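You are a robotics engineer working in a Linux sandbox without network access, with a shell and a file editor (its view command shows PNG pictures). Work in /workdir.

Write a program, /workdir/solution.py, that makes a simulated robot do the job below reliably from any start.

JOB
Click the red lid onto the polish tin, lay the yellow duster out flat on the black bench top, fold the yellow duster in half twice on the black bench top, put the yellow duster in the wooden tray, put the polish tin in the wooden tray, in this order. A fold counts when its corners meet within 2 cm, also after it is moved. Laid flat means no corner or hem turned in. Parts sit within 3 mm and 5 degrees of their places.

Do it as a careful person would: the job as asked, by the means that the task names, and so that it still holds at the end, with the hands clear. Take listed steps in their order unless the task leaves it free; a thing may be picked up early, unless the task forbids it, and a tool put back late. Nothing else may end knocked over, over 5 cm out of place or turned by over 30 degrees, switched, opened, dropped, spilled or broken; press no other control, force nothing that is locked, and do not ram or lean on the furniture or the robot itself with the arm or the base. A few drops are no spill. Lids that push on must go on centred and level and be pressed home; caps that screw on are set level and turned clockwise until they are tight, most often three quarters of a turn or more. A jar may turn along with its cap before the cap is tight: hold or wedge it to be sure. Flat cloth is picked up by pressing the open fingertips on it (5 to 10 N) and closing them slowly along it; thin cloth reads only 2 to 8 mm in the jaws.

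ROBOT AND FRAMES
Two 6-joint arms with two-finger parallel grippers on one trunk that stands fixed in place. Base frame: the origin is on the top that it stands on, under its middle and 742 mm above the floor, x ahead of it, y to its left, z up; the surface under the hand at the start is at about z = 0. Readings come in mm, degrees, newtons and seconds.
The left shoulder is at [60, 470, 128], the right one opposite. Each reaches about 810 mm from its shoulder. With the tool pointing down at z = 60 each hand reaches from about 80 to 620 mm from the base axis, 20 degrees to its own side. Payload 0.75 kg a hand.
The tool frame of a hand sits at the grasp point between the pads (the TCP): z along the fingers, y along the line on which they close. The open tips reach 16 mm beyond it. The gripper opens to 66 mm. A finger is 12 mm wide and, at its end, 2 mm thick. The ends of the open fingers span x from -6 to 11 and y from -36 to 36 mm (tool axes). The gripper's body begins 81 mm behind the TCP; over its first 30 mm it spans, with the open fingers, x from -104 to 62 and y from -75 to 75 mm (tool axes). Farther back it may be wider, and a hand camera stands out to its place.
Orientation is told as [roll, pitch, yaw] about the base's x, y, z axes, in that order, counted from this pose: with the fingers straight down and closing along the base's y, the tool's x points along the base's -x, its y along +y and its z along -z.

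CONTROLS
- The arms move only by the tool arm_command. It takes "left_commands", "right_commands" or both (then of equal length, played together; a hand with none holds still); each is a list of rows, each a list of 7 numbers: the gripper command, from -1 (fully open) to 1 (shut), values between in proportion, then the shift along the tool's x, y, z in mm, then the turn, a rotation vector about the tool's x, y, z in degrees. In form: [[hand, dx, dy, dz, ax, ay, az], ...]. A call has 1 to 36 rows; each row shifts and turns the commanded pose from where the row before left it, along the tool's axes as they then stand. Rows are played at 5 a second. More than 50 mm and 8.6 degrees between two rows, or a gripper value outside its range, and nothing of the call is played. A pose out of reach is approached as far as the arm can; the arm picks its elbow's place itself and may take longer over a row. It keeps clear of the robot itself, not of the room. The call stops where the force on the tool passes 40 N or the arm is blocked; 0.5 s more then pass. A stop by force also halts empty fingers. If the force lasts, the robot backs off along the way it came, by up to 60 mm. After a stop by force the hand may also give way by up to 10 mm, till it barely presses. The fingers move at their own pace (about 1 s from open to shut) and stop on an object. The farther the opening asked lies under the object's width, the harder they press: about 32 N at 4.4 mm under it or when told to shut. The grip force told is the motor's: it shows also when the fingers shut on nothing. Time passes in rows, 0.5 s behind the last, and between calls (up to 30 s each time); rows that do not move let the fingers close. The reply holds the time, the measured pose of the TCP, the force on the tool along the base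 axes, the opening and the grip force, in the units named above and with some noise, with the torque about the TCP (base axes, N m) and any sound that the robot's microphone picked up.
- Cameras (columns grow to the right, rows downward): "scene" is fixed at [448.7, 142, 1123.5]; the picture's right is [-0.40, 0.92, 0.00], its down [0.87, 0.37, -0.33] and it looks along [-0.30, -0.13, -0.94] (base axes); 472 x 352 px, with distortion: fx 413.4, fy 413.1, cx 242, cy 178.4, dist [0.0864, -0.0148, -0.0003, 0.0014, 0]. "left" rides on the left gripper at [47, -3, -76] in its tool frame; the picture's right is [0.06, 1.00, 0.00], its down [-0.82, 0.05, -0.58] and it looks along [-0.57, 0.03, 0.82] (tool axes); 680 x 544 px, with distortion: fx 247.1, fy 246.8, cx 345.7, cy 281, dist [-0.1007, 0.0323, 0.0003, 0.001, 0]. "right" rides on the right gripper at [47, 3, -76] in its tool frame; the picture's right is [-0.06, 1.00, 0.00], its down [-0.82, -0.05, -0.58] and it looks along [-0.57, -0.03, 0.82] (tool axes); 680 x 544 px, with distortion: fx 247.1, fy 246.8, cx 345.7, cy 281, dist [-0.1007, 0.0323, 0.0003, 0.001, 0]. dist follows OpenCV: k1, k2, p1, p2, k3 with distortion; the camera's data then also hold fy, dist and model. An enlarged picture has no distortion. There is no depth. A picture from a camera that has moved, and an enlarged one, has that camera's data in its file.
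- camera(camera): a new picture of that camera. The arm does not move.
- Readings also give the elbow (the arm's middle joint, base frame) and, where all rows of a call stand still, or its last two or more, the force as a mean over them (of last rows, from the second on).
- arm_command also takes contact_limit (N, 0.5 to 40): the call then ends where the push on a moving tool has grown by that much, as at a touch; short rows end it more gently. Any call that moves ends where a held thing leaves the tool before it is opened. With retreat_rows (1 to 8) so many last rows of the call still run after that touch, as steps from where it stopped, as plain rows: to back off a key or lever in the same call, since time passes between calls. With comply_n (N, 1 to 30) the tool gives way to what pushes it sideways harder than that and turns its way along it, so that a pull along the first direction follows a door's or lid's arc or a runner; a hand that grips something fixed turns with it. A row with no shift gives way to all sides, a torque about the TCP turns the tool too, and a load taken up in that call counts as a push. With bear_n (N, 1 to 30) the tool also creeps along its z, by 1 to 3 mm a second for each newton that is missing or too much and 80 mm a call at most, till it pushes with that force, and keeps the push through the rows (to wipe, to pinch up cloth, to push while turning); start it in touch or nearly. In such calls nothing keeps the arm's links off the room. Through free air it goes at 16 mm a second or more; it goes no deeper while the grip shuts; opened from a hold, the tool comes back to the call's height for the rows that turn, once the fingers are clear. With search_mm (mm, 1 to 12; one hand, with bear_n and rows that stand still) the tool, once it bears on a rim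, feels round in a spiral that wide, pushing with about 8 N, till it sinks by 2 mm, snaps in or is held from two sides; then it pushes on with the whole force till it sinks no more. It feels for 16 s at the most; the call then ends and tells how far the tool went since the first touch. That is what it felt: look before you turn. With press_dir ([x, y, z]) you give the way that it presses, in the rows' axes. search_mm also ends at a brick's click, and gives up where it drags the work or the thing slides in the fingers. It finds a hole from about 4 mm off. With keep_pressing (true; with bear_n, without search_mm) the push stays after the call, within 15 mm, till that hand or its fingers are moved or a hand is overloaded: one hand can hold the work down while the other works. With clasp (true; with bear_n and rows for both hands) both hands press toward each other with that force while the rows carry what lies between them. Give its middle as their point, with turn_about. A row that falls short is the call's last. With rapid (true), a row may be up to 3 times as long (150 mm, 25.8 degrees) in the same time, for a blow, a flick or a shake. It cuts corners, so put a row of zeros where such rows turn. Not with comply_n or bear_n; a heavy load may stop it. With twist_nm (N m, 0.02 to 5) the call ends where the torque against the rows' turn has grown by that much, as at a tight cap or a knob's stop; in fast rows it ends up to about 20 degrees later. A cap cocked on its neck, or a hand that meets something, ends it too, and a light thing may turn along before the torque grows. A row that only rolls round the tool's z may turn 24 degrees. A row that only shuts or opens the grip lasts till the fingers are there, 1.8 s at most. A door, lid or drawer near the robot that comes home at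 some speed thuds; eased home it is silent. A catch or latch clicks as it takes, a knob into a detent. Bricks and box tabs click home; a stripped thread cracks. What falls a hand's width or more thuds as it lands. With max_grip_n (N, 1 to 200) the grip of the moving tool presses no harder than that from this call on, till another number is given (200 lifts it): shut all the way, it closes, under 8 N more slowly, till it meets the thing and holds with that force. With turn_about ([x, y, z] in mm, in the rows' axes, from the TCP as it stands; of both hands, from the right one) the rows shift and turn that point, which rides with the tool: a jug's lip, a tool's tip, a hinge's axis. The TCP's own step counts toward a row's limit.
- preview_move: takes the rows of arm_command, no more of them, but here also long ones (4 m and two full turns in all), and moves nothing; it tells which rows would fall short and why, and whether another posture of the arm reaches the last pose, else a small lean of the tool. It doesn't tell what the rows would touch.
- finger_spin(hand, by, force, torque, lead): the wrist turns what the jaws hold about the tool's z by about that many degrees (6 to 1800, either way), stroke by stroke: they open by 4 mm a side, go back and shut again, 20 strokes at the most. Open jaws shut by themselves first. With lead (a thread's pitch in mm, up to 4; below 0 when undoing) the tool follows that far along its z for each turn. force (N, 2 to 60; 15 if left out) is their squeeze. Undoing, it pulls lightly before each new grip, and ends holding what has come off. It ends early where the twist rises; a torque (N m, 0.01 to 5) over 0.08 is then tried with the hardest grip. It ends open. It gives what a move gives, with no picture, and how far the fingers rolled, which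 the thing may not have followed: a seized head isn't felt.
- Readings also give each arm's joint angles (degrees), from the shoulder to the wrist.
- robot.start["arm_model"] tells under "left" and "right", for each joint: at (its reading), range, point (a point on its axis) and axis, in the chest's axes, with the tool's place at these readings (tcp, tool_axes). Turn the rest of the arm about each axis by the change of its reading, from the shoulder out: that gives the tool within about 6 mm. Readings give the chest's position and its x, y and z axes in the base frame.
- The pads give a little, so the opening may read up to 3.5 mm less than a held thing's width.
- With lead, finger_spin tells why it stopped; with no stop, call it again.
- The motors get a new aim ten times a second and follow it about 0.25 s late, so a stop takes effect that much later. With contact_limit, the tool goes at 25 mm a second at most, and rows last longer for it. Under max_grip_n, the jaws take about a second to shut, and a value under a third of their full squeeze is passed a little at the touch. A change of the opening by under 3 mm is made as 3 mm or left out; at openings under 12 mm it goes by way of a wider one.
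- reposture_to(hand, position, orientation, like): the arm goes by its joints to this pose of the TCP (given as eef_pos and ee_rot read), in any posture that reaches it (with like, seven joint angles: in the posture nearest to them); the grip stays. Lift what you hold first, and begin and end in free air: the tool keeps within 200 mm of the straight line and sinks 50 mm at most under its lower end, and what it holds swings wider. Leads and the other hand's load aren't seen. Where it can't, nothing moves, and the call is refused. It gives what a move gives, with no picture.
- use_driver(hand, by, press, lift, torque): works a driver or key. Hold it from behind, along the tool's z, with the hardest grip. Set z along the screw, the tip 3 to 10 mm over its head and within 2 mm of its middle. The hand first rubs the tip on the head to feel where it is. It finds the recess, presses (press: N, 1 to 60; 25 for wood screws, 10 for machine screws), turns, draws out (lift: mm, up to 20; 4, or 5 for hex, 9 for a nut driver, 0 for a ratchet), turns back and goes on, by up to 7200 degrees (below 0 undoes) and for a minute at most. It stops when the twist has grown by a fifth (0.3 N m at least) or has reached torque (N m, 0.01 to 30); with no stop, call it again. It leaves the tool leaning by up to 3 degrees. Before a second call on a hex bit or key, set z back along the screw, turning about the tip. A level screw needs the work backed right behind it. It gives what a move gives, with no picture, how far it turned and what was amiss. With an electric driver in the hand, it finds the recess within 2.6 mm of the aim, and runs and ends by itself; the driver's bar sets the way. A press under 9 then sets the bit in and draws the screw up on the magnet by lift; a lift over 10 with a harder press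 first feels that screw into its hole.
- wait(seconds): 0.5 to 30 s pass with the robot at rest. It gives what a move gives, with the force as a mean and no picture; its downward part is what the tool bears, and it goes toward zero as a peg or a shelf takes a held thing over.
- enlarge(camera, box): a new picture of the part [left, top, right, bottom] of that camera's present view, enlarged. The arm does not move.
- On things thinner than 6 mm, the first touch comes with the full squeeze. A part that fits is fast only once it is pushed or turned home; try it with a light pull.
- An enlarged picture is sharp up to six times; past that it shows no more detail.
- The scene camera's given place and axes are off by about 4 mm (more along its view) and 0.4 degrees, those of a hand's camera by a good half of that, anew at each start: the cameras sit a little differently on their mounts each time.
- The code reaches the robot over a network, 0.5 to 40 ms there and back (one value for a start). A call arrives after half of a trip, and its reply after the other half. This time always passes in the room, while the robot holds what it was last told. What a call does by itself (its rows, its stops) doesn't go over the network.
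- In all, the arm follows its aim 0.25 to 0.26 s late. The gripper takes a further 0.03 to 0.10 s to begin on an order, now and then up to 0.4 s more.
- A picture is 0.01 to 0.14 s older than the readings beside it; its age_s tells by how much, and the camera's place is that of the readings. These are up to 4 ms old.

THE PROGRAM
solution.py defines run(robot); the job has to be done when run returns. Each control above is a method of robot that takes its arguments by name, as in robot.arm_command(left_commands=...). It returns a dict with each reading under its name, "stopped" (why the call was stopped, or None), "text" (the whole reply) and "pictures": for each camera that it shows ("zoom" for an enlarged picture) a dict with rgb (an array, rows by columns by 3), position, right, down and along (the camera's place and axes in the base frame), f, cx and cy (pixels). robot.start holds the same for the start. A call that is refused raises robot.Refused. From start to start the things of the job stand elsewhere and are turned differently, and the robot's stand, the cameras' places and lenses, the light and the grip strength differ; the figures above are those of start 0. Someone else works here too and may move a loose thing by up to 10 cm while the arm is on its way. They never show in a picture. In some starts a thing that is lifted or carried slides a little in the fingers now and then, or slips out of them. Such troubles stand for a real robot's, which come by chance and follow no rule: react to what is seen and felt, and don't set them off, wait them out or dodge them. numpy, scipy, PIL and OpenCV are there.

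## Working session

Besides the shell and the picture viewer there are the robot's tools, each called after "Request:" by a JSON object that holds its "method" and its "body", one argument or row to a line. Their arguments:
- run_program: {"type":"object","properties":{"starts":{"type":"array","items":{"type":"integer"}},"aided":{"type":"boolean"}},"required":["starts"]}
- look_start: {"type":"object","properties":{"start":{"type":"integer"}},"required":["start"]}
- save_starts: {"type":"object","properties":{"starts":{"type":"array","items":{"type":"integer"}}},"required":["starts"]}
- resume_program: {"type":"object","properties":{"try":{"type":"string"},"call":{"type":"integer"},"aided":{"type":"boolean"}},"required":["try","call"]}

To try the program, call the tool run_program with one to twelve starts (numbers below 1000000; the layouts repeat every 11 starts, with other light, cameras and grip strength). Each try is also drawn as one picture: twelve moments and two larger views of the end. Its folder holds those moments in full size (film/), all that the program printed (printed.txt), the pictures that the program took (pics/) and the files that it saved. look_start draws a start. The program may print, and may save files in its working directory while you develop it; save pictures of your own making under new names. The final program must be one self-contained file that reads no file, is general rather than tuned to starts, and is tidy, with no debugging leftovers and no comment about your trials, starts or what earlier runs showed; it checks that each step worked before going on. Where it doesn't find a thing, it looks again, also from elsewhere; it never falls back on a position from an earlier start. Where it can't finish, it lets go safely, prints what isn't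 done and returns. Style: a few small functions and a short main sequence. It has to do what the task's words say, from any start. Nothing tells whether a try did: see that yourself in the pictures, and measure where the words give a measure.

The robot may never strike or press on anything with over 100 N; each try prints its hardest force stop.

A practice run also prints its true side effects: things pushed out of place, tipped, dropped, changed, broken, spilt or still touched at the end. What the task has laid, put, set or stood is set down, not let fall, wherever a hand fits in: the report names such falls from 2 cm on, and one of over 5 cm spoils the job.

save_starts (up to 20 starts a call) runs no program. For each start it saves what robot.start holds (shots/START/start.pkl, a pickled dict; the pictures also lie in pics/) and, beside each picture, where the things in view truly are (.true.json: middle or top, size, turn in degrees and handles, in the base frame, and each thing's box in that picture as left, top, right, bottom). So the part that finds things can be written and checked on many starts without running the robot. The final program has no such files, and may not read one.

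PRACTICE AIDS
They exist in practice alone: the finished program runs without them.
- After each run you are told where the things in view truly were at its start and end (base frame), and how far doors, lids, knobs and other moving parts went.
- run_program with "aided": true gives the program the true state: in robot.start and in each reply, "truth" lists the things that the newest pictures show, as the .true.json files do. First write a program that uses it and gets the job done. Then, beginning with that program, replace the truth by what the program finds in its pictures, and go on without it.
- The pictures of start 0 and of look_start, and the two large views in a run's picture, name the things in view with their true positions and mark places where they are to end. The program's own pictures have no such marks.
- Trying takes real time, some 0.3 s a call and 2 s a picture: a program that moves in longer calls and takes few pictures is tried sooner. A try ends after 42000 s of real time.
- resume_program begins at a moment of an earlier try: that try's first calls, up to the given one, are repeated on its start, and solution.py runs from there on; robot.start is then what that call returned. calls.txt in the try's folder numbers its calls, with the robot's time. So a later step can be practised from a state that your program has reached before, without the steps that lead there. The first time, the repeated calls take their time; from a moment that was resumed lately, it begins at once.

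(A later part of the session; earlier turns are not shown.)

```bash
cd /workdir; cat src/c_rig.py src/d_setup.py src/e_find.py
```

```text
# ---------------------------------------------------------------- the robot

def row(a, b, opening):
    """The row of an arm command that leads from pose a to pose b."""
    return [round(float(v), 4) for v in (1 - 2 * opening / WIDEST, *a[1].T @ (b[0] - a[0]), *turn_between(a[1], b[1]))]


class Rig:
    """The two arms and three cameras, moved and read in true coordinates."""

    PLAY = vec(0.33, 0.46, 0.42, 0.15, 0.12, 0.25)  # how far friction keeps each joint behind its command

    def __init__(self, robot):
        self.robot, self.reading, self.calibration = robot, dict(robot.start), Calibration()
        self.command, self.heard = {hand: self.joints(hand) for hand in HANDS}, ""
        self.opening = {hand: WIDEST if self.width(hand) > 60 else 0.0 for hand in HANDS}
        self.scene = self.tagged("scene", robot.start["pictures"].get("scene") or robot.camera(camera="scene")["pictures"]["scene"])

    def read_pose(self, hand):
        rot = Rotation.from_euler("xyz", self.reading[hand + "_ee_rot"], degrees=True).as_matrix() @ FINGERS_DOWN
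        return vec(*self.reading[hand + "_eef_pos"]), rot

    def joints(self, hand):
        roll = self.reading[hand + "_joint angles"][4] * (-1 if hand == "left" else 1)
        return inverse(hand, *self.read_pose(hand), roll)

    def pose(self, hand):
        return self.calibration.true_pose(hand, self.joints(hand))

    def width(self, hand):
        return self.reading[hand + "_gripper_width"]

    def tagged(self, camera, picture):
        point, rot = (np.zeros(3), np.eye(3)) if camera == "scene" else self.read_pose(camera)
        mount = rot.T @ (picture["position"] - point), rot.T @ camera_axes(picture)
        joints = None if camera == "scene" else self.joints(camera)
        return self.calibration.correct({**picture, "camera": camera, "mount": mount, "joints": joints})

    def look(self, camera):
        reply = self.robot.camera(camera=camera)
        self.reading.update(reply)
        picture = self.tagged(camera, reply["pictures"][camera])
        if camera == "scene":
            self.scene = picture
        return picture

    def look_at(self, middle, half):
        """The scene camera's enlarged picture of a square of the bench."""
        scene = self.calibration.correct(self.scene)
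        pixels = project(scene, [middle + half * heading(angle) for angle in range(0, 360, 45)])
        size = vec(*scene["rgb"].shape[1::-1])
        low = np.clip(pixels.min(0), 0, size - 24)
        box = [int(v) for v in (*low, *np.clip(pixels.max(0), low + 24, size))]
        return self.tagged("scene", self.robot.enlarge(camera="scene", box=box)["pictures"]["zoom"])

    def play(self, tracks, rest=0, **options):
        """Send each hand along its track of (joint angles, opening), one entry a row. True if nothing stopped it."""
        rows, ends = {}, {}
        for hand, track in tracks.items():
            before, rows[hand] = self.joints(hand), []
            lag, pose = self.command[hand] - before, forward(hand, self.command[hand])
            for q, opening in track:
                lag, before = np.clip(lag + 5 * wrap(q - before), -self.PLAY, self.PLAY), q
                last, pose = pose, forward(hand, q + lag)
                rows[hand].append(row(last, pose, opening))
            rows[hand] += [row(pose, pose, track[-1][1])] * rest
            ends[hand], self.opening[hand] = before + lag, track[-1][1]
        finished = self.send(rows, **options)
        for hand in tracks:
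            lag = np.clip(wrap(ends[hand] - self.joints(hand)), -self.PLAY, self.PLAY)
            self.command[hand] = self.joints(hand) + lag * finished
        return finished

    def send(self, rows, **options):
        steps = np.concatenate(list(rows.values()))
        if norm(steps[:, 1:4]).max() > 49.5 or norm(steps[:, 4:]).max() > 8.5:
            options["rapid"] = True
        for first in range(0, len(next(iter(rows.values()))), 36):
            self.reading.update(self.robot.arm_command(**{hand + "_commands": r[first:first + 36] for hand, r in rows.items()}, **options))
            self.heard += " ".join(line for line in self.reading["text"].splitlines() if line.startswith("heard"))
            if self.reading["stopped"]:
                return False
        return True

    def move(self, paths, pace=45.0, ease=False, rest=0, **options):
        """Move hands together in straight lines through their poses, at `pace` mm a row. A third entry sets the opening."""
        now = {hand: (*self.pose(hand), self.opening[hand]) for hand in paths}
        tracks = {hand: [(self.joints(hand), None)] for hand in paths}
        for goals in zip(*paths.values()):
            goals = {hand: (*goal, now[hand][2])[:3] for hand, goal in zip(paths, goals)}
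            twist = {hand: turn_between(now[hand][1], goals[hand][1]) for hand in paths}
            length = max(max(norm(goals[hand][0] - now[hand][0]) / pace, norm(twist[hand]) / max(pace / 4, 6)) for hand in paths)
            shares = np.linspace(0, 1, int(np.ceil(length * (1.3 if ease else 1) + 1e-6)) + 1)[1:]
            for share in shares - np.sin(2 * np.pi * shares) / 10 if ease else shares:
                for hand, (point, rot, _) in now.items():
                    pose = point + share * (goals[hand][0] - point), rot @ turn(share * twist[hand])
                    tracks[hand].append((self.calibration.joints_for(hand, *pose, tracks[hand][-1][0][3]), goals[hand][2]))
            now = goals
        return self.play({hand: track[1:] for hand, track in tracks.items()}, rest, **options)

    def swing(self, goals, pace=70.0, rest=0):
        """Move hands together to their poses by turning each joint evenly, for long ways through free air."""
        starts = {hand: self.joints(hand) for hand in goals}
        ends = {hand: self.calibration.joints_for(hand, *goal[:2]) for hand, goal in goals.items()}
        length = 1.0
        for hand in goals:
            poses = [forward(hand, q) for q in np.linspace(starts[hand], ends[hand], 9)]
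            for (a, rot_a), (b, rot_b) in zip(poses, poses[1:]):
                length = max(length, 8 * norm(b - a) / pace, 32 * norm(turn_between(rot_a, rot_b)) / pace)
        shares = np.linspace(0, 1, int(np.ceil(length)) + 2)[1:]
        shares -= np.sin(2 * np.pi * shares) / 16
        return self.play({hand: [(starts[hand] + share * (ends[hand] - starts[hand]), (*goal, self.opening[hand])[2]) for share in shares]
                          for hand, goal in goals.items()}, rest)

    def settle(self, goals, within=2.0, tries=3):
        """Correct the hands' poses till they are within so many mm of their goals. True if they are."""
        for left in range(tries, -1, -1):
            off = {hand: [goal] for hand, goal in goals.items() if norm(self.pose(hand)[0] - goal[0]) > within}
            if not off or not left:
                return not off
            self.move(off)

    def nudge(self, paths, **options):
        """Move hands by the steps between their poses, one a row: for hands that press on something and lag their command."""
        rows = {}
        for hand, path in paths.items():
            read = [forward(hand, self.calibration.joints_for(hand, *pose[:2], self.joints(hand)[3])) for pose in path]
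            openings = [(*pose, self.opening[hand])[2] for pose in path[1:]]
            rows[hand], self.opening[hand] = [row(*step) for step in zip(read, read[1:], openings)], openings[-1]
        self.send(rows, **options)
        self.command.update({hand: self.joints(hand) for hand in paths})

    def grip(self, hands, opening, rows=1, **options):
        """Set the fingers' opening and stand still for so many rows."""
        self.opening.update({hand: opening for hand in hands})
        self.send({hand: [[1 - 2 * opening / WIDEST] + [0] * 6] * rows for hand in hands}, **options)

    def lift(self, hands, way=24):
        """Take hands that have been pressing straight up."""
        self.nudge({hand: [raised(self.pose(hand), z) for z in np.linspace(0, way, 4)] for hand in hands})


# ---------------------------------------------------------------- getting ready

def side(hand):
    return 1 if hand == "left" else -1


def parked(hand):
    return vec(280, 490 * side(hand), 220), aim(0), WIDEST


def rise(rig, height=130.0):
    """Bring hands that are low straight up."""
    low = {hand: [(at(point, height), rot)] for hand in HANDS for point, rot in [rig.pose(hand)] if point[2] < height - 30}
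    for hand, [(point, rot)] in low.items():
        if not reachable(hand, point, rot):
            low[hand] = [(point - 50 * heading(outward(hand, point)), rot)]
    if low:
        rig.move(low)


def park(rig, rest=0):
    rise(rig)
    away = {hand: parked(hand) for hand in HANDS if norm(rig.pose(hand)[0] - parked(hand)[0]) > 20 or rig.opening[hand] < WIDEST}
    if away:
        rig.swing(away, rest=rest)


def tour(rig):
    """Pictures of the free part of the bench, from many postures and with all cameras."""
    s = side(rig.near)
    stops = {rig.near: [(300, 320, 230, 0, 0, 0), (260, 220, 150, -70, 0, 0), (290, 80, 150, -60, 0, 0), (260, 60, 280, 0, 25, 0),
                        (210, 130, 160, 0, 45, 0), (230, 170, 170, 30, 35, 70), (240, 200, 150, 70, 0, 0), (280, 260, 200, 20, -20, 20)],
             rig.far: [(270, -60, 250, 0, 10, 0), (260, 0, 150, -60, 0, 0), (250, 20, 170, -20, 35, -50), (250, 130, 150, 0, 40, 0),
                       (250, 60, 280, 20, 35, 0), (250, 20, 150, 60, 10, 0), (290, -20, 190, 30, 30, 50)]}
    pictures = [rig.look_at(vec(x, y * s, 0), 130) for x, y in ((250, 30), (250, 250), (120, 150))]
    for hand in stops:
        for x, y, z, yaw, tilt, toward in stops[hand]:
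            point = vec(x, y * s, z)
            rig.swing({hand: (point, aim(outward(hand, point) - s * yaw, tilt, outward(hand, point) - s * toward))}, rest=2)
            pictures.append(rig.look(hand))
        rig.swing({hand: parked(hand)})
    return pictures


def calibrate(rig):
    pictures = []
    for _ in range(2):
        pictures += tour(rig)
        rig.calibration, shared = fit_calibration(pictures, vec(220, 130 * side(rig.near)))
        if min(shared.values()) > 100:
            return
    raise Trouble("the cameras do not agree on where the bench is")


def get_ready(rig):
    """The duster is worked on beside the tray: the hand on that side is the near one, the hand on the tray's side the far one."""
    park(rig, rest=2)
    tray, _ = search(rig, find_tray, "tray")
    rig.near, rig.far = HANDS if tray[1] < 0 else HANDS[::-1]
    park(rig)
    calibrate(rig)


# ---------------------------------------------------------------- finding things

def coloured(picture, hues, saturations, darkest):
    """Mask of a colour, ending where the colour has faded by half."""
    hue, saturation, value = cv2.split(cv2.cvtColor(blur(picture["rgb"], 0.8) / 255, cv2.COLOR_RGB2HSV))
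    mask = (hues[0] < wrap(hue)) & (wrap(hue) < hues[1]) & (saturations[0] < saturation) & (saturation <= saturations[1]) & (value > darkest)
    strength = saturation * value * mask
    inner = cv2.erode(np.uint8(mask), disc(2)) > 0
    return inner | (strength > 0.5 * cv2.dilate(strength, disc(2)))


RED, WAX, YELLOW, WOOD = ((-18, 10), (0.3, 1), 0.1), ((20, 56), (0.33, 1), 0.16), ((26, 60), (0.56, 1), 0.16), ((22, 52), (0.2, 0.62), 0.42)
Round = namedtuple("Round", "name colour radius low top")  # the coloured part, a disc from height `low` to `top`
LID, TIN = Round("red lid", RED, 28.3, 1, 12.5), Round("polish tin", WAX, 23.3, 34, 35)
CLOSED_TIN = Round("closed tin", RED, 28.3, 27, 38.5)
LOOSE_LID = Round("lid on the tin", RED, 28.3, 33, 44)
HELD_LID_RADIUS = 27.9
TRAY = vec(320, 240)


def fit_round(picture, pixels, thing):
    """Middle and radius of the upright disc with this outline, and the share of the outline that fits it."""
    upper, lower = (on_level(picture, pixels, z)[:, :2] for z in (thing.top, thing.low))
    grain = norm(at(upper.mean(0), thing.top) - picture["position"]) / picture["f"]

    def misfit(circle):
        share = np.clip(((circle[:2] - upper) * (lower - upper)).sum(1) / (norm(lower - upper) ** 2 + 1e-9), 0, 1)
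        return norm(upper + share[:, None] * (lower - upper) - circle[:2]) - circle[2] + grain / 2

    fit = least_squares(misfit, [*upper.mean(0), thing.radius], loss="cauchy", f_scale=grain)
    return at(fit.x, thing.top), fit.x[2], np.mean(np.abs(fit.fun) < 0.5 + grain)


def find_round(picture, thing, slack=0.18, least=0.7):
    """The middle of the thing's top and its radius, if the picture shows it whole."""
    found = []
    for patch in patches(cv2.morphologyEx(np.uint8(coloured(picture, *thing.colour)), cv2.MORPH_OPEN, disc(1)), 50):
        pixels = outline(patch)
        spread = np.ptp(on_level(picture, pixels, thing.top), axis=0)[:2] / (2 * thing.radius)
        if 0.6 < spread.min() and spread.max() < 1.6:
            middle, radius, share = fit_round(picture, pixels, thing)
            around = project(picture, [middle + 2 * thing.radius * heading(angle) for angle in range(0, 360, 15)])
            bright = cv2.remap(picture["rgb"].max(2), np.float32(around)[None], None, cv2.INTER_NEAREST)
            distinct = thing.colour is RED or np.median(bright) < 140
            if abs(radius / thing.radius - 1) < slack and share > least and distinct and -230 < middle[0] < 560:
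                found.append((share, middle, radius))
    return max(found, key=lambda entry: entry[0])[1:] if found else None


def find_tray(picture):
    """The middle of the tray and the bearing of its length."""
    grid = Map((200, 0), 600, 4)
    light = coloured(picture, *WOOD) + 0.7 * coloured(picture, *YELLOW)
    wood, dark = grid.draw(picture, np.float32(light.clip(0, 1)), np.float32(picture["rgb"].max(2) < 110), z=20)
    offsets = np.abs(np.stack([Map((0, 0), 242, 4).places @ turn(angle * Z) for angle in range(0, 180, 2)])[..., :2]) - TRAY / 2
    best = 0.55, None
    for angle, beyond in zip(range(0, 180, 2), offsets.max(-1)):
        inside, around = np.float32(beyond < 0), np.float32((beyond > 6) & (beyond < 30))
        score = cv2.filter2D(wood, -1, inside / inside.sum()) * np.sqrt(np.abs(cv2.filter2D(dark, -1, around / around.sum())))
        if score.max() > best[0]:
            best = score.max(), (grid.place(np.unravel_index(score.argmax(), score.shape)[::-1]) + vec(2, 2, 0), angle)
    return best[1]


def yellow(picture):
    """Mask of the duster's colour, without the duller and redder shade of wood."""
    mask = coloured(picture, *YELLOW)
    hue, saturation, _ = cv2.split(cv2.cvtColor(blur(picture["rgb"], 0.8) / 255, cv2.COLOR_RGB2HSV))
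    return mask & (hue * saturation > 0.67 * np.percentile(np.append((hue * saturation)[mask], 0), 70))


def find_duster(picture, z=3.0):
    """The outline of the duster, as points on the level z."""
    for patch in patches(cv2.morphologyEx(np.uint8(yellow(picture)), cv2.MORPH_OPEN, disc(1)), 100)[:3]:
        points = on_level(picture, outline(patch), z)
        if 3500 < area(points) < 130000 and -260 < points[:, 0].mean() < 580:
            return points
    return None


def area(points):
    return cv2.contourArea(np.float32(points[:, :2]))


def depth(points, spot):
    """How far a spot lies inside an outline."""
    return cv2.pointPolygonTest(np.float32(points[:, :2]), (float(spot[0]), float(spot[1])), True)


def search(rig, finder, what):
    """What the finder makes of the first picture that shows it: from the scene camera, then from the hands, moved about."""
    for x, y, yaw in ((None,) * 3, (250, 170, 0), (130, 560, 0), (330, 330, 90), (120, 200, -90)):
        if x is not None:
            rise(rig)
            points = {hand: vec(x, y * side(hand), 260) for hand in HANDS}
            rig.swing({hand: (point, aim(outward(hand, point) + yaw * side(hand))) for hand, point in points.items()}, rest=3)
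        for camera in ("scene", *HANDS):
            found = finder(rig.look(camera))
            if found is not None:
                return found
    raise Trouble(f"the {what} is nowhere to be seen")
```

```bash
cd /workdir; cat src/f_tin.py src/g_shape.py
```

```text
# ---------------------------------------------------------------- the tin

def facing(hand, point):
    return aim(outward(hand, point))


def sight(rig, hand, thing, place=None):
    """Hover over a round thing till the hand's camera has it right below. The middle of its top."""
    for _ in range(6):
        if place is None:
            park(rig)
            place = search(rig, lambda picture: find_round(picture, thing), thing.name)[0]
        hover = at(place, thing.top + 60), facing(hand, place), WIDEST
        if norm(rig.pose(hand)[0] - hover[0]) > 90 or norm((rig.pose(hand)[0] - place)[:2]) > 20:
            rise(rig)
            rig.swing({hand: (at(place, 130), *hover[1:])})
        rig.move({hand: [hover]}, pace=25, ease=True, rest=2)
        found = find_round(rig.look(hand), thing, 0.1, 0.6)
        if found and norm(found[0] - place) < 15:
            return found[0]
        place = found and found[0]
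    raise Trouble(f"the {thing.name} cannot be made out from above")


def holds_round(rig, hand):
    return 50 < rig.width(hand) < 61


def take(rig, hand, thing, height, place=None):
    """Close the fingers round a thing, their tips at this height. The middle of its top."""
    for _ in range(4):
        place = sight(rig, hand, thing, place)
        above, down = [tipped(at(place, z), facing(hand, place)) for z in (thing.top + 8, height)]
        rig.move({hand: [above]}, pace=20, ease=True)
        rig.settle({hand: above}, 1.5, 5)
        rig.move({hand: [down]}, pace=8)
        if rig.settle({hand: down}, 2.5, 2):
            rig.grip([hand], 0)
            if holds_round(rig, hand):
                return place
            rig.grip([hand], WIDEST)
    raise Trouble(f"the {thing.name} cannot be grasped")


def carry(rig, hand, goal):
    """Lift what the hand holds to the height of a pose, and take it over there. True if it is still held."""
    point, rot = rig.pose(hand)
    rig.move({hand: [(at(point, goal[0][2]), rot)]}, pace=15)
    if holds_round(rig, hand):
        rig.move({hand: [goal]}, pace=30, rest=2)
    return holds_round(rig, hand)


def set_down(rig, hand, spot, height):
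    """Carry what the hand holds with the fingertips at `height`, lower them to a spot and let go."""
    if carry(rig, hand, tipped(at(spot, height), aim(0))):
        rig.move({hand: [tipped(spot, aim(0))]}, pace=8, ease=True)
        rig.grip([hand], WIDEST)


def lid_in_hand(rig, hand, picture, held):
    """The middle of the held lid's top in the tool's axes, starting from a guess."""
    point, rot = rig.pose(hand)
    top = (point + rot @ held)[2]
    found = find_round(picture, LID._replace(low=top - 11.5, top=top), least=0.5)
    if found is None:
        return held
    return rot.T @ (picture["position"] + (found[0] - picture["position"]) * HELD_LID_RADIUS / found[1] - point)


def seat_lid(rig, hand, tin, held):
    """Lower the held lid onto the tin. True if it went over the neck rather than landing on the rim."""
    rot = facing(hand, tin)
    high, over, entering, down = [(at(tin, top) - rot @ held, rot) for top in (64, 53, 46.5, 41.5)]
    rig.move({hand: [high, over]}, pace=18)
    rig.settle({hand: over}, 0.9, 8)
    rig.move({hand: [entering]}, pace=3)
    rig.move({hand: [down]}, pace=3)
    return holds_round(rig, hand) and rig.pose(hand)[0][2] < down[0][2] + 2.1


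def lay_lid_aside(rig, hand, tin):
    """Put the held lid on the bench beside the tin."""
    set_down(rig, hand, at(tin + 110 * unit(at(vec(260, 300 * side(hand), 0) - tin, 0)), 2), 55)


def put_lid_on(rig, hand, miss):
    """Take the lid and set it on the tin; where that fails, try again so far off the middle. True if it sits there."""
    tin = sight(rig, hand, TIN)
    lid = take(rig, hand, LID, 3.0)
    point, rot = rig.pose(hand)
    held = rot.T @ (lid - point) * vec(1, 0, 1)
    offsets = [0 * miss, miss, -miss]
    for _ in range(6):
        if not offsets or not carry(rig, hand, tipped(at(tin + 56 * heading(outward(hand, tin)), 62), facing(hand, tin))):
            break
        picture = rig.look(hand)
        found = find_round(picture, TIN)
        expected, tin = tin, (found or search(rig, lambda view: find_round(view, TIN), TIN.name))[0]
        if found and norm(tin - expected) < 8 and seat_lid(rig, hand, tin + offsets.pop(0), lid_in_hand(rig, hand, picture, held)):
            rig.grip([hand], WIDEST)
            return True
    if holds_round(rig, hand):
        lay_lid_aside(rig, hand, tin)
    return False


def clicked(rig):
    return "snap" in rig.heard or "click" in rig.heard


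def press_lid(rig, hand):
    """Press on the middle of the lid with the shut fingers, unless it sits askew. True if it clicked."""
    lid = sight(rig, hand, CLOSED_TIN, at(rig.pose(hand)[0], CLOSED_TIN.top))
    over = *tipped(lid + 6 * Z, facing(hand, lid)), 0.0
    rig.move({hand: [(*raised(over, 15), 0.0)]}, pace=10, rest=2)
    rig.settle({hand: over}, 2)
    for force in (5, 14, 22, 30):
        rig.grip([hand], 0, 5, bear_n=force)
        if clicked(rig) or fingertips(rig.pose(hand))[2] > lid[2] + 5.5:
            break
    rig.lift([hand], 60)
    return clicked(rig)


def close_tin(rig):
    hand, rig.heard = rig.near, ""
    for attempt in range(6):
        if put_lid_on(rig, hand, 1.6 * heading(67 * attempt)):
            if press_lid(rig, hand) or press_lid(rig, hand):
                return
            lay_lid_aside(rig, hand, take(rig, hand, LOOSE_LID, 35.0, at(rig.pose(hand)[0], LOOSE_LID.top)))
    raise Trouble("the lid has not clicked")


def find_tin(rig):
    park(rig)
    return search(rig, lambda picture: find_round(picture, CLOSED_TIN), CLOSED_TIN.name)[0]


def move_tin(rig, hand, place, goal, lift):
    """Stand the closed tin at a goal, lifting it by so much on the way."""
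    take(rig, hand, CLOSED_TIN, 16.0, place)
    set_down(rig, hand, goal + 15 * Z, 16 + lift)


def clear_bench(rig):
    """Stand the tin out of the duster's way."""
    for _ in range(5):
        tin = find_tin(rig)
        if tin[1] * side(rig.near) > 490:
            return
        move_tin(rig, rig.near, tin, vec(280, 540 * side(rig.near), 0), 12)
    raise Trouble("the tin is still in the duster's way")


# ---------------------------------------------------------------- the duster's shape

SIDE = 314.0  # the duster's side
Edge = namedtuple("Edge", "worth a b length")  # a stretch of the outline, counter-clockwise from a to b
Corner = namedtuple("Corner", "place out tip short sharp")  # where it belongs, its way out, the outline's tip there and its state


def evened(points):
    """An outline made counter-clockwise and smooth, with a point every 2 mm."""
    points = gaussian_filter1d(points[::1 if cv2.contourArea(np.float32(points[:, :2]), True) > 0 else -1], 1.0, axis=0, mode="wrap")
    way = np.r_[0, np.cumsum(norm(np.diff(points, axis=0)))]
    return np.column_stack([np.interp(np.arange(0, way[-1], 2), way, column) for column in (points * vec(1, 1, 0)).T])


def survey(rig, z=3.0):
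    """With the hands out of the way, the duster's outline."""
    park(rig, rest=2)
    rough = search(rig, lambda picture: find_duster(picture, z), "duster")
    middle, radius = cv2.minEnclosingCircle(np.float32(rough[:, :2]))
    points = find_duster(rig.look_at(at(middle, 0), radius + 35), z)
    return evened(rough if points is None or area(points) < 0.6 * area(rough) else points)


def undisturbed(rig):
    """Whether the scene camera shows no duster where its last picture showed bare bench."""
    before = rig.scene
    bare = cv2.erode(np.uint8((before["rgb"].max(2) < 140) & ~coloured(before, *YELLOW)), disc(2)) > 0
    return (coloured(rig.look("scene"), *YELLOW) & bare).sum() < 150


def cover(points):
    """The share of the whole duster's area that an outline holds."""
    return area(points) / SIDE ** 2


def bends(points, reach):
    """How far the outline turns at each point, seen over so many mm to either side."""
    before, after = points - np.roll(points, reach // 2, 0), np.roll(points, -reach // 2, 0) - points
    return wrap(bearing(after.T) - bearing(before.T))


def kinks(points):
    """The numbers of the points at which the outline turns, and how much each looks like a corner of the duster."""
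    bend = bends(points, 16)
    found = np.flatnonzero((np.abs(bend) == maximum_filter1d(np.abs(bend), 13, mode="wrap")) & (np.abs(bend) > 22))
    legs = np.minimum(*(norm(points[np.roll(found, step)] - points[found]) for step in (1, -1)))
    square = np.interp(bends(points, 40)[found], (52, 78, 95, 135), (0, 1, 1, 0))
    return found, square * np.interp(bend[found], (40, 68), (0, 1)) * np.interp(legs, (30, 80), (0.6, 1))


def edge_along(stretch, likeness):
    """A stretch of the outline, worth the more the longer and straighter it is and the more its ends look like corners."""
    a, b = stretch[0], stretch[-1]
    length = norm(b - a)
    wave = np.abs((stretch - a) @ np.cross(unit(b - a), Z)).max()
    if length > SIDE + 14:
        a, b = (a, a + (b - a) * 280 / length) if likeness[0] > likeness[1] else (b + (a - b) * 280 / length, b)
        likeness, length = [0.5 * max(likeness), 0], 280
    whole = min(likeness) > 0.4 and length > SIDE - 30
    worth = length / SIDE * (0.2 + sum(likeness)) * (0.15 + np.exp(-(wave / (8 + 0.04 * length)) ** 2))
    return Edge(worth, a, b, min(length + 10, SIDE - 3) if whole else length)


def edges(points):
    """The stretches between kinks of the outline that two hands can take."""
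    found, likeness = kinks(points)
    stretches = {(i, j): np.roll(points, -found[i], 0)[:(found[j] - found[i]) % len(points) + 1] for i, j in permutations(range(len(found)), 2)}
    return [edge_along(stretch, likeness[list(ends)]) for ends, stretch in stretches.items()
            if norm(stretch[-1] - stretch[0]) > max(135, 1.5 * len(stretch))]


def frame(points):
    """The corners of the smallest rectangle round an outline."""
    return np.column_stack([cv2.boxPoints(cv2.minAreaRect(np.float32(points[:, :2]))), np.zeros(4)])


def corners(points):
    """The four points of a roughly rectangular outline that reach farthest into the corners of its frame."""
    box = frame(points)
    ways = unit(box - np.roll(box, 1, 0)) + unit(box - np.roll(box, -1, 0))
    return points[(points @ ways.T).argmax(0)]


def by_hand(rig, quad):
    """The corners of a rectangle in pairs, by the hand on whose side they lie."""
    return dict(zip((rig.far, rig.near), np.split(quad[np.argsort(quad[:, 1] * side(rig.near))], 2)))


def sides(quad):
    return norm(quad - np.roll(quad, 1, 0))


def squared(points):
    """The points at which the straightened sides of a roughly rectangular outline meet."""
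    quad, lines = corners(points), []
    for a, b in zip(quad, np.roll(quad, 1, 0)):
        along, aside = (points - a) @ (b - a) / norm(b - a) ** 2, (points - a) @ np.cross(unit(b - a), Z)
        dx, dy, x, y = cv2.fitLine(np.float32(points[(abs(along - 0.5) < 0.36) & (abs(aside) < 50), :2]), cv2.DIST_HUBER, 0, 0.01, 0.01)[:, 0]
        lines.append(np.cross(vec(x, y, 1), vec(x + dx, y + dy, 1)))
    meetings = np.cross(lines, np.roll(lines, 1, 0))
    return meetings / meetings[:, 2:] - Z


def whole_square(points):
    """The corners of the whole duster, laid over a nearly flat outline. The tip of one that is turned in is not sharp."""
    quad, bend, found = squared(points), bends(points, 20), []
    angle = np.degrees(np.angle((((quad - quad.mean(0)) @ [1, 1j, 0]) ** 4).sum())) / 4
    for out in map(heading, angle + np.arange(0, 360, 90)):
        place = quad.mean(0) + SIDE / np.sqrt(2) * out
        k = (points @ out - 100 * (np.abs((points - place) @ np.cross(out, Z)) > 16)).argmax()
        found.append(Corner(place, out, points[k], (place - points[k]) @ out, bend[k] > 56))
    return found


def flaw(corner):
    return max(corner.short, 0) + 10 * (not corner.sharp)


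def flawed_sides(points):
    """The sides of a nearly flat duster, worth the more the more their corners need opening."""
    square = whole_square(points)
    return [Edge(1 + (flaw(a) + flaw(b)) / 15, a.place, b.place, SIDE - 3) for a, b in zip(square, square[1:] + square[:1])]


def is_flat(points, slack=0):
    """Whether the outline is the whole square, with no corner or hem missing."""
    return cover(points) > 0.965 and sides(squared(points)).min() > SIDE - 14 and max(map(flaw, whole_square(points))) < 15 + slack


def is_folded(points, length, width, slack=0):
    """Whether the outline fills a rectangle no larger than well met corners make it."""
    excess = np.sort(sides(frame(points))[:2]) - (width, length)
    return np.abs(excess).max() < 14 + slack and excess.sum() < 16.5 + slack and area(points) > (0.9 - slack / 200) * length * width
```

```bash
cd /workdir; cat src/h_handle.py src/i_flatten.py
```

```text
# ---------------------------------------------------------------- handling the duster

FRONT = 394.0  # no fingertip presses farther ahead than this
BACK, LANE = 76.0, 26.0  # the duster is laid out ahead of x = BACK, from LANE beside the trunk's middle outward
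FOOT = 192.0, 342.0  # no fingertip slides behind this x and beyond this y, where the arms stand
OVERHANG, ROCK = 80.0, 3.0  # how far held corners are let down beyond the bench's front; how far a pressing hand is rolled
FOUR_LAYERS = 2.85, 5.6  # the jaws read less with only two layers in them, and more where a wad props them open
# `thickness` is the least that the near hand's jaws must read, `wad` the most that any jaws may.
Pinch = namedtuple("Pinch", "opening force slant thickness wad", defaults=[0, 0, np.inf])
# An edge or crease, known by its middle and the way it faces, is lifted, turned by `twist` and laid down along that way.
# So much cloth is `hanging` from it; that first meets the bench at `touch` and is drawn on by `drag`; the hands `tilt` back.
Drape = namedtuple("Drape", "middle facing twist touch hanging drag tilt", defaults=[0])


def pinch_spot(points, target, closing, opening, margin):
    """The spot nearest to a target at which both open fingertips are on the cloth; None if there is none near."""
    grid = Map(target, 90, 1)
    cloth = cv2.fillPoly(np.zeros((grid.size,) * 2, np.uint8), [np.int32(grid.cell(points).round())], 1)
    room = cv2.distanceTransform(cloth * (grid.places[..., 0] < FRONT + margin), cv2.DIST_L2, 3)
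    free = np.ones(room.shape, bool)
    for offset in [a * heading(closing) + b * heading(closing + 90) for a in (-opening / 2 - 2, opening / 2 + 2) for b in (-6, 6)]:
        free &= cv2.warpAffine(room, np.column_stack([np.eye(2), -offset[:2]]), room.shape) > margin
    spots = grid.places[free]
    return spots[norm(spots - target).argmin()] if len(spots) and norm(spots - target).min() < 55 else None


def holds_cloth(rig, hand):
    return rig.width(hand) > 0.4


def hover(rig, poses, opening, within=2.5):
    """Bring the opened fingers to just above their poses."""
    above = {hand: backed(pose, 90) for hand, pose in poses.items()}
    rig.swing({hand: (point - 25 * heading(outward(hand, point)) * (not reachable(hand, point, rot)), rot, opening) for hand, (point, rot) in above.items()})
    rig.move({hand: [backed(pose, 40), raised(pose, 12)] for hand, pose in poses.items()}, pace=20, ease=True)
    rig.settle({hand: raised(pose, 11) for hand, pose in poses.items()}, within)


def pressing(rig, hands, force, slant=0):
    """The options of a call in which hands that lean alike press downward."""
    down = turn(slant * Y) @ -np.mean([rig.read_pose(hand)[1][2] for hand in hands], 0)
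    return {"bear_n": force, "press_dir": down.tolist()}


def rock(rig, angles, press):
    """Roll pressing hands about the middle of their fingertips, so that one tip bears more. The heights of those middles."""
    paths = {}
    for hand, angle in angles.items():
        pose = rig.pose(hand)
        paths[hand] = [pose] + [tipped(fingertips(pose), turn(angle * unit(np.cross(pose[1][:, 1], Z))) @ pose[1])] * 2
    rig.nudge(paths, keep_pressing=True, **press)
    return vec(*(fingertips(rig.pose(hand))[2] for hand in angles))


def press_and_shut(rig, draws, pinch):
    """Press the open fingers down, rock them to feel at which roll both tips bear alike, and shut them as the hands are drawn aside."""
    press = pressing(rig, draws, pinch.force, pinch.slant)
    rig.grip(draws, pinch.opening, 5, keep_pressing=True, **press)
    one, another = (rock(rig, dict.fromkeys(draws, angle), press) for angle in (ROCK, -2 * ROCK))
    rock(rig, dict(zip(draws, ROCK - np.clip(np.degrees((one - another) / (pinch.opening + 2)), -ROCK, ROCK))), press)
    steps = ((0, 1), (0.25, 1), (0.45, 0.8), (0.65, 0.6), (0.85, 0.4), (1, 0), (1, 0))
    rig.nudge({hand: [(point + way * draw, rot, width * pinch.opening) for way, width in steps]
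               for hand, draw in draws.items() for point, rot in [rig.pose(hand)]}, **press)
    if pinch.force > 15:
        rig.grip(draws, 0, 6, **{**press, "bear_n": 4})


def shut_higher(rig, hands):
    """Free the jaws of a wad at their very tips, and shut them on the cloth that stands up above it."""
    rig.move({hand: [(*pose, width), (*raised(pose, 6), width), (*raised(pose, 6), 0.0)]
              for hand in hands for pose, width in [(rig.pose(hand), rig.width(hand) + 6)]}, pace=4, rest=3)


def pinch_up(rig, poses, pinch, middle=None):
    """From just above, pinch the cloth and lift it a little. True if every hand holds.

    So as not to drag the cloth, a fingertip that is nearer to its middle is kept still: the hand moves inward as the fingers shut.
    Where the near hand has missed an open layer, it smooths the cloth out again by opening, and pinches once more.
    """
    rig.move({hand: [raised(pose, 3)] for hand, pose in poses.items()}, pace=8)
    middle = np.mean([point for point, _ in poses.values()], 0) if middle is None else middle
    draws = {hand: np.clip((middle - point) @ rot[:, 1] / (0.7 * norm(middle - point) + 1), -1, 1) * rot[:, 1] * pinch.opening / 2
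             for hand, (point, rot) in poses.items()}
    alike = np.ptp([rot[2] for _, rot in poses.values()], axis=0).max() < 0.3
    for group in [draws] if alike else [{hand: draw} for hand, draw in draws.items()]:
        press_and_shut(rig, group, pinch)
    for _ in range(2):
        if propped := [hand for hand in poses if rig.width(hand) > pinch.wad]:
            shut_higher(rig, propped)
    rig.lift(poses)
    for wider in (5, 10):
        if rig.width(rig.near) < pinch.thickness:
            rig.lift(poses, -18)
            press_and_shut(rig, {rig.near: np.zeros(3)}, pinch._replace(opening=pinch.opening + wider))
            rig.lift(poses)
    return all(holds_cloth(rig, hand) for hand in poses)


def let_go(rig, hands, opening=50):
    rig.grip(hands, opening)
    rig.move({hand: [backed(rig.pose(hand), 70)] for hand in hands}, pace=25)


def follow(rig, paths, pace, rest=0):
    """Move through the poses; where the cloth leaves a hand on the way, go on to the last of them."""
    if not rig.move(paths, pace, rest=rest):
        rig.move({hand: path[-1:] for hand, path in paths.items()}, pace, rest=rest)


def trail(rig, hand, start, end):
    """Hang the held duster from one place, draw it down along the bench to another and let go."""
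    point, rot = rig.pose(hand)
    up = [at(point, 130), *np.linspace(at(point, 200), start, 5)[1:]]
    tips = [*up, *np.linspace(start, at(end, 18), 9)[1:]]
    roll = wrap(bearing(-rot[:, 0]) - outward(hand, point))
    poses = [reaching(hand, tip, outward(hand, tip) + roll * 0.6 ** k) for k, tip in enumerate(tips)]
    if rig.move({hand: [pose for pose in poses[:len(up)] if pose]}, pace=40, rest=5) and holds_cloth(rig, hand):
        rig.move({hand: [pose for pose in poses[len(up):] if pose]}, pace=30)
    let_go(rig, [hand])


def stations(drape):
    """On the way up and down: the edge's middle, its twist, how steeply the cloth hangs from it and the hands' share of the tilt."""
    way, length = turn(drape.twist * Z) @ drape.facing, drape.hanging
    top, end = drape.touch - 15 * way, length + drape.drag
    up = [(at(drape.middle + share * (top - drape.middle), height * (length + 24)), share * drape.twist, slope, 0)
          for share, height, slope in ((0, 0.25, 0), (0.1, 0.6, 60), (0.3, 0.9, 90), (0.55, 1, 90), (0.8, 1, 90), (1, 1, 90))]
    falls = [(22, length - 12, 90, 0.2), (22 + 0.35 * length, 0.8 * length, 75, 0.4)]
    if length < SIDE and drape.drag < 100:
        falls += [(0.86 * length, 0.44 * length, 50, 0.8), (length + 5, 22, 20, 1), (length + 25, 12, 0, 1), (end, 12, 0, 1)]
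    else:
        falls += [(0.72 * end, 0.44 * length, 50, 0.8), (end - 22, 30, 20, 1), (end, 13, 0, 1)]
    down = [(at(drape.touch + ahead * way, z), drape.twist, slope, tilt) for ahead, z, slope, tilt in falls]
    return up, down


def plan_hand(hand, drape, spot, closing, yaw, opening, stretch, lean=0):
    """The poses in which a hand pinches, rises, lays down and leaves; None if it cannot."""
    line = np.cross(drape.facing, Z)
    line *= np.sign(line @ (spot - drape.middle))
    gather = 0.375 * opening * np.abs(np.array([line, drape.facing]) @ heading(closing))
    aside, behind = (spot - drape.middle) @ line - gather[0] + stretch, gather[1] - (spot - drape.middle) @ drape.facing
    up, down = stations(drape)
    away = [(down[-1][0] + turn(drape.twist * Z) @ (ahead * gather[1] / (0.375 * opening) * drape.facing) + z * Z, drape.twist, 0, tilt)
            for ahead, z, tilt in ((11, 0, 0.6), (23, 0, 0.2), (30, 18, 0), (30, 75, 0))]
    poses = [reaching(hand, spot, yaw, (yaw, yaw + 180), range(lean, 48, 2), (drape.middle + gather[0] * line, line))]
    for middle, twist, slope, tilt in up + down + away:
        if poses[-1] is None:
            break
        out, way = (turn(twist * Z) @ v for v in (line, drape.facing))
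        tip = middle + aside * out - behind * (np.cos(np.radians(slope)) * way + np.sin(np.radians(slope)) * Z)
        towards = [bearing(-out), *(outward(hand, tip) + vec(0, -35, 35)), bearing(-tip)]
        poses.append(first(reaching(hand, tip, yaw + twist + slack, towards, range(lean, 64, 4), (middle, out), tilt * drape.tilt * np.cross(Z, way))
                           for slack in (0, -20, 20)))
    if poses[-1] is None or np.abs(np.diff([inverse(hand, *pose) for pose in poses], axis=0)).max() > 90:
        return None
    return poses[0], poses[1:1 + len(up)], poses[1 + len(up):-4], [(*pose, width) for pose, width in zip(poses[-4:], (30, 60, 60, 60))]


def yaws_for(hand, spot, closing):
    """Both ways of closing the fingers along a bearing, the easier first."""
    return sorted((closing + 90, closing - 90), key=lambda yaw: abs(wrap(yaw - outward(hand, spot))))


def first(options, shunned=lambda option: False):
    """The first option that is there, a shunned one only if there is no other."""
    spare = None
    for option in filter(None, options):
        if not shunned(option):
            return option
        spare = spare or option
    return spare


def lay_down(rig, plan):
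    """Lift the pinched cloth, let it hang, lay it down and leave it."""
    follow(rig, {hand: poses[1] for hand, poses in plan.items()}, 35, rest=3)
    follow(rig, {hand: poses[2] for hand, poses in plan.items()}, 24)
    rig.move({hand: poses[3] for hand, poses in plan.items()}, pace=16)


# ---------------------------------------------------------------- laying the duster out

PATIENCE = 1400.0  # after so many seconds the duster is not laid out any more


def fetch(rig, points, height):
    """Grab the heap where it is nearest to the free bench and draw it out there. Where the hand has left it."""
    hand, s = rig.near, side(rig.near)
    inner = min(20, 0.2 * np.sqrt(area(points)))
    spots = [spot for spot in Map(points.mean(0), 200, 5).places.reshape(-1, 3) if depth(points, spot) > inner]
    spot = min(spots, key=lambda spot: abs(spot[0] - 230) + 0.3 * abs(spot[1] - 200 * s) + 5 * max(0, 150 - norm(spot + 25 * X)))
    yaw, toward = (0, -140 * s) if spot[0] < 30 else (outward(hand, spot),) * 2
    pose = first(pose for lean in range(24, 60, 4) for pose in [tipped(at(spot, height), aim(yaw, lean, toward))] if reachable(hand, *pose))
    if pose is None:
        raise Trouble("the duster is out of reach")
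    porch = vec(np.clip(spot[0], 80, 400), 230 * s, 220), aim(bearing(-pose[1][:, 0]))
    rig.swing({hand: porch})
    rig.move({hand: [backed(pose, 130)]})
    if undisturbed(rig):
        rig.move({hand: [pose]}, pace=25)
        rig.grip([hand], 0)
    rig.move({hand: [backed(pose, 130), raised(porch, 110)]}, pace=35)
    if rig.opening[hand] == 0 and holds_cloth(rig, hand):
        trail(rig, hand, vec(240, 400 * s, 380), vec(240, 10 * s, 0))
    return vec(240, 10 * s, 0)


def draw_out(rig, points, held, pinch, skip):
    """Hang the duster from a corner, or else from the tip farthest from where it was last held. Where the hand has left it."""
    hand, s = rig.near, side(rig.near)
    found, likeness = kinks(points)
    worth = norm(points[found] - held) * (0.3 + likeness) * (bends(points, 16)[found] > 0)
    poses = (reaching(hand, spot, yaw, (yaw, yaw + 180), range(0, 48, 2))
             for tip in points[found[np.roll(np.argsort(-worth), -skip)]]
             for closing in bearing(points[norm(points - tip) < 45].mean(0) - tip) + vec(0, 45, -45)
             for spot in [pinch_spot(points, tip, closing, pinch.opening, 2)] if spot is not None
             for yaw in yaws_for(hand, spot, closing)[:1])
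    pose = first(poses)
    if pose is None:
        return fetch(rig, points, 6)
    hover(rig, {hand: pose}, pinch.opening)
    if not pinch_up(rig, {hand: pose}, pinch):
        let_go(rig, [hand])
        return held
    trail(rig, hand, vec(135, -10 * s, 425), vec(360, 410 * s, 0))
    return vec(360, 410 * s, 0)


def sheet_drape(rig, edge, way, overhang):
    """How the duster is lifted by an edge and laid down along a way.

    Backward its tail is drawn up over the bench's front. Forward the held corners may be let go beyond it, where they hang out.
    """
    outside = unit(np.cross(edge.b - edge.a, Z))
    head, drag = (BACK, 70) if way[0] < 0 else (BACK + SIDE + overhang, 24 + overhang)
    touch = vec(head, (LANE + edge.length / 2) * side(rig.near), 0) - (SIDE + drag) * way
    return Drape((edge.a + edge.b) / 2, outside, wrap(bearing(way) - bearing(outside)), touch, SIDE, drag)


def choices(rig, points, laid, repeats):
    """Each edge with each way of laying it down and their worth, the best first.

    A short edge that was held last is seldom a hem, and a turned-in hem stays in as long as it runs along the way.
    Only a duster that is nearly open keeps enough weight on the bench to hang over its front.
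    """
    found, nearly = [], cover(points) > 0.78
    for edge in flawed_sides(points) if cover(points) > 0.97 else edges(points):
        for way, weight in ((-X, 0.3 if nearly else 1.0), (X, 1.0)):
            drape = sheet_drape(rig, edge, way, OVERHANG * nearly)
            weight *= np.interp(edge.length, (270, 300), (0.35, 0.8)) if drape.facing @ laid > 0.85 else 1
            weight *= 0.75 ** repeats if abs(drape.twist) < 45 else 1
            found += [(edge.worth * weight, edge, drape)] * int(abs(drape.twist) < 125)
    return sorted(found, key=lambda choice: -choice[0])


def awkward(poses):
    """Whether a hand would have to pinch leaning at the back of the bench, where its hold is least sure."""
    point, rot = poses[0]
    return point[0] < 155 and rot[2, 2] > -0.945


def plan_sheet(rig, points, edge, drape, opening, margin):
    """The poses of both hands, which close along the corners' diagonals where they can; None if that is out of reach."""
    ends = sorted((edge.a, edge.b), key=lambda end: side(rig.near) * (turn(drape.twist * Z) @ end)[1])
    plan = {}
    for hand, end in zip((rig.far, rig.near), ends):
        options = (plan_hand(hand, drape, spot, closing, yaw, opening, 1 + (edge.length - norm(edge.b - edge.a)) / 2)
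                   for slant in (45, 65, 90, -45, 0)
                   for closing in [bearing(drape.facing) + slant * np.sign(np.cross(drape.facing, end - drape.middle)[2])]
                   for spot in [pinch_spot(points, points[norm(points - end).argmin()], closing, opening, margin)] if spot is not None
                   for yaw in yaws_for(hand, spot, closing))
        plan[hand] = first(options, awkward)
        if plan[hand] is None:
            return None
    return plan, drape


def lift_and_lay(rig, plan, pinch):
    """Pinch the cloth with both hands and lay it down as planned. True if both held."""
    poses = {hand: plan[hand][0] for hand in HANDS}
    hover(rig, poses, pinch.opening, 1.5)
    if undisturbed(rig) and pinch_up(rig, poses, pinch):
        lay_down(rig, plan)
        return True
    let_go(rig, HANDS)
    return False


def pull(hand, points, tip, way, fence):
    """The pose in which the shut fingers press just inside a tip of the outline, and the way; None if they cannot draw it so."""
    spot = tip + 10 * unit(points[norm(points - tip) < 16].mean(0) - tip)
    if spot[0] > FRONT or any(x < FOOT[0] and abs(y) > FOOT[1] for x, y, _ in np.linspace(spot, spot + way, 20)):
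        return None
    poses = (touching(spot, aim(yaw, lean)) for lean in sorted(range(-48, 49, 6), key=abs) for yaw in outward(hand, spot + way) + vec(0, 45, -45, 90, -90))
    return first(((point, rot), way) for point, rot in poses
                 if all(has_room(p, rot, fence) and reachable(hand, p, rot) for p in (point, point + way, point - 60 * rot[:, 2])))


def corner_pulls(points):
    """For each hand, the pull on its corner that lies farthest short of its place; none unless all four tips show."""
    square, found = whole_square(points), {}
    middle = np.mean([corner.place for corner in square], 0)
    if all(corner.sharp and norm(corner.place - corner.tip) < 55 for corner in square):
        for corner in sorted(square, key=flaw):
            hand = "left" if corner.out[1] > 0 else "right"
            option = corner.short > 10 and pull(hand, points, corner.tip, corner.place - corner.tip + 8 * corner.out, (middle, side(hand) * Y))
            found.update({hand: option} if option else {})
    return found


def tail_pulls(rig, points):
    """The pulls on the rear corners that bring the duster back from over the bench's front, and square to it."""
    tips = {hand: points[(points @ (side(hand) * Y - X)).argmax()] for hand in HANDS}
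    span, middle, s = tips["left"] - tips["right"], sum(tips.values()) / 2, side(rig.near)
    spread = 3 + (norm(span) - span[1]) / 2
    inward = -s * max(0, s * tips[rig.near][1] + spread + 8 - FOOT[1])
    found = {hand: pull(hand, points, tip, vec(BACK - 10 - tip[0], inward + spread * side(hand), 0), (middle, side(hand) * Y)) for hand, tip in tips.items()}
    if span[1] < 170 or abs(span[0]) > 0.45 * span[1] or not all(found.values()):
        tips = {rig.near: points[points[:, 0].argmin()]}
        found = {hand: pull(hand, points, tip, vec(max(BACK - 10 - tip[0], -110), 0, 0), None) for hand, tip in tips.items()}
    return found if all(found.values()) and max(tip[0] for tip in tips.values()) > BACK + 6 else {}


def tug(rig, pulls):
    """Press the shut fingers on tips of the duster and draw these along the bench."""
    hover(rig, {hand: pose for hand, (pose, _) in pulls.items()}, 0.0, 1.5)
    if undisturbed(rig):
        rig.move({hand: [raised(pose, 2)] for hand, (pose, _) in pulls.items()}, pace=8)
        shares = np.r_[0, 0, 0, np.linspace(0, 1, 4 + int(max(norm(way) for _, way in pulls.values()) / 12))]
        rig.nudge({hand: [(point + share * way, rot) for share in shares] for hand, ((point, rot), way) in pulls.items()}, **pressing(rig, pulls, 4))
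    rig.lift(pulls, 60)


def bring_over(rig, points):
    """Pinch the duster where it lies on the tray's side, and draw it out on the free bench."""
    hand, s = rig.far, side(rig.near)
    spots = Map(points.mean(0), 80, 8).places.reshape(-1, 3)
    spot = max(spots, key=lambda spot: depth(points, spot))
    pose = reaching(hand, at(spot, FLOOR), outward(hand, spot))
    if pose is None:
        raise Trouble("the duster is out of reach")
    hover(rig, {hand: raised(pose, 30)}, 56, 6)
    if undisturbed(rig) and pinch_up(rig, {hand: pose}, Pinch(56, 12)):
        trail(rig, hand, vec(260, -30 * s, 340), vec(260, 170 * s, 0))
    else:
        let_go(rig, [hand])


def slides(rig, points, done):
    """The pulls along the bench that the duster needs before it is judged, given how many it has had since it was lifted."""
    pulls = tail_pulls(rig, points) if done < 1 + (cover(points) > 0.7) and points[:, 0].max() > FRONT + 7 else {}
    return pulls or (corner_pulls(points) if done < 3 and cover(points) > 0.9 else {})


def lay_out(rig):
    """Hang the duster from ever better tips and edges till it lies flat. Its outline."""
    held, laid, drawn, misses, repeats, slid = np.zeros(3), np.zeros(3), False, 0, 0, 0
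    for number in count():
        points = survey(rig)
        pulls = slides(rig, points, slid) if number else {}
        slid = (slid + 1) * bool(pulls)
        if pulls:
            tug(rig, pulls)
            continue
        if number and is_flat(points):
            return points
        if rig.reading["time_s"] > PATIENCE:
            raise Trouble("the time for laying the duster out is up")
        if points[:, 1].mean() * side(rig.far) > 60:
            bring_over(rig, points)
            continue
        if not 60 < points[:, 0].mean() < 400:
            held, laid, drawn = fetch(rig, survey(rig, 20), 15 - 4 * (number % 3)), np.zeros(3), False
            continue
        pinch = Pinch(48 + 3 * (misses % 4), 11 + 2 * (misses % 3))
        least = 0.03 if drawn or cover(points) > 0.6 else 0.3 if cover(points) > 0.33 else np.inf
        plans = (plan_sheet(rig, points, edge, drape, pinch.opening, 5 + 2 * (misses % 4))
                 for worth, edge, drape in choices(rig, points, laid, repeats)[misses // 3:][:8] if worth > least)
        found = first(plans, lambda option: misses and any(map(awkward, option[0].values())))
        if found is None:
            before, held = held, draw_out(rig, points, held, pinch, misses // 2)
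            laid, drawn, misses, repeats = np.zeros(3), held is not before, (misses + 1) * (held is before), 0
        elif lift_and_lay(rig, found[0], pinch):
            laid = turn(found[1].twist * Z) @ found[1].facing
            held, drawn, misses, repeats = found[1].touch + SIDE * laid, False, 0, (repeats + 1) * (abs(found[1].twist) < 45)
        else:
            misses += 1
```

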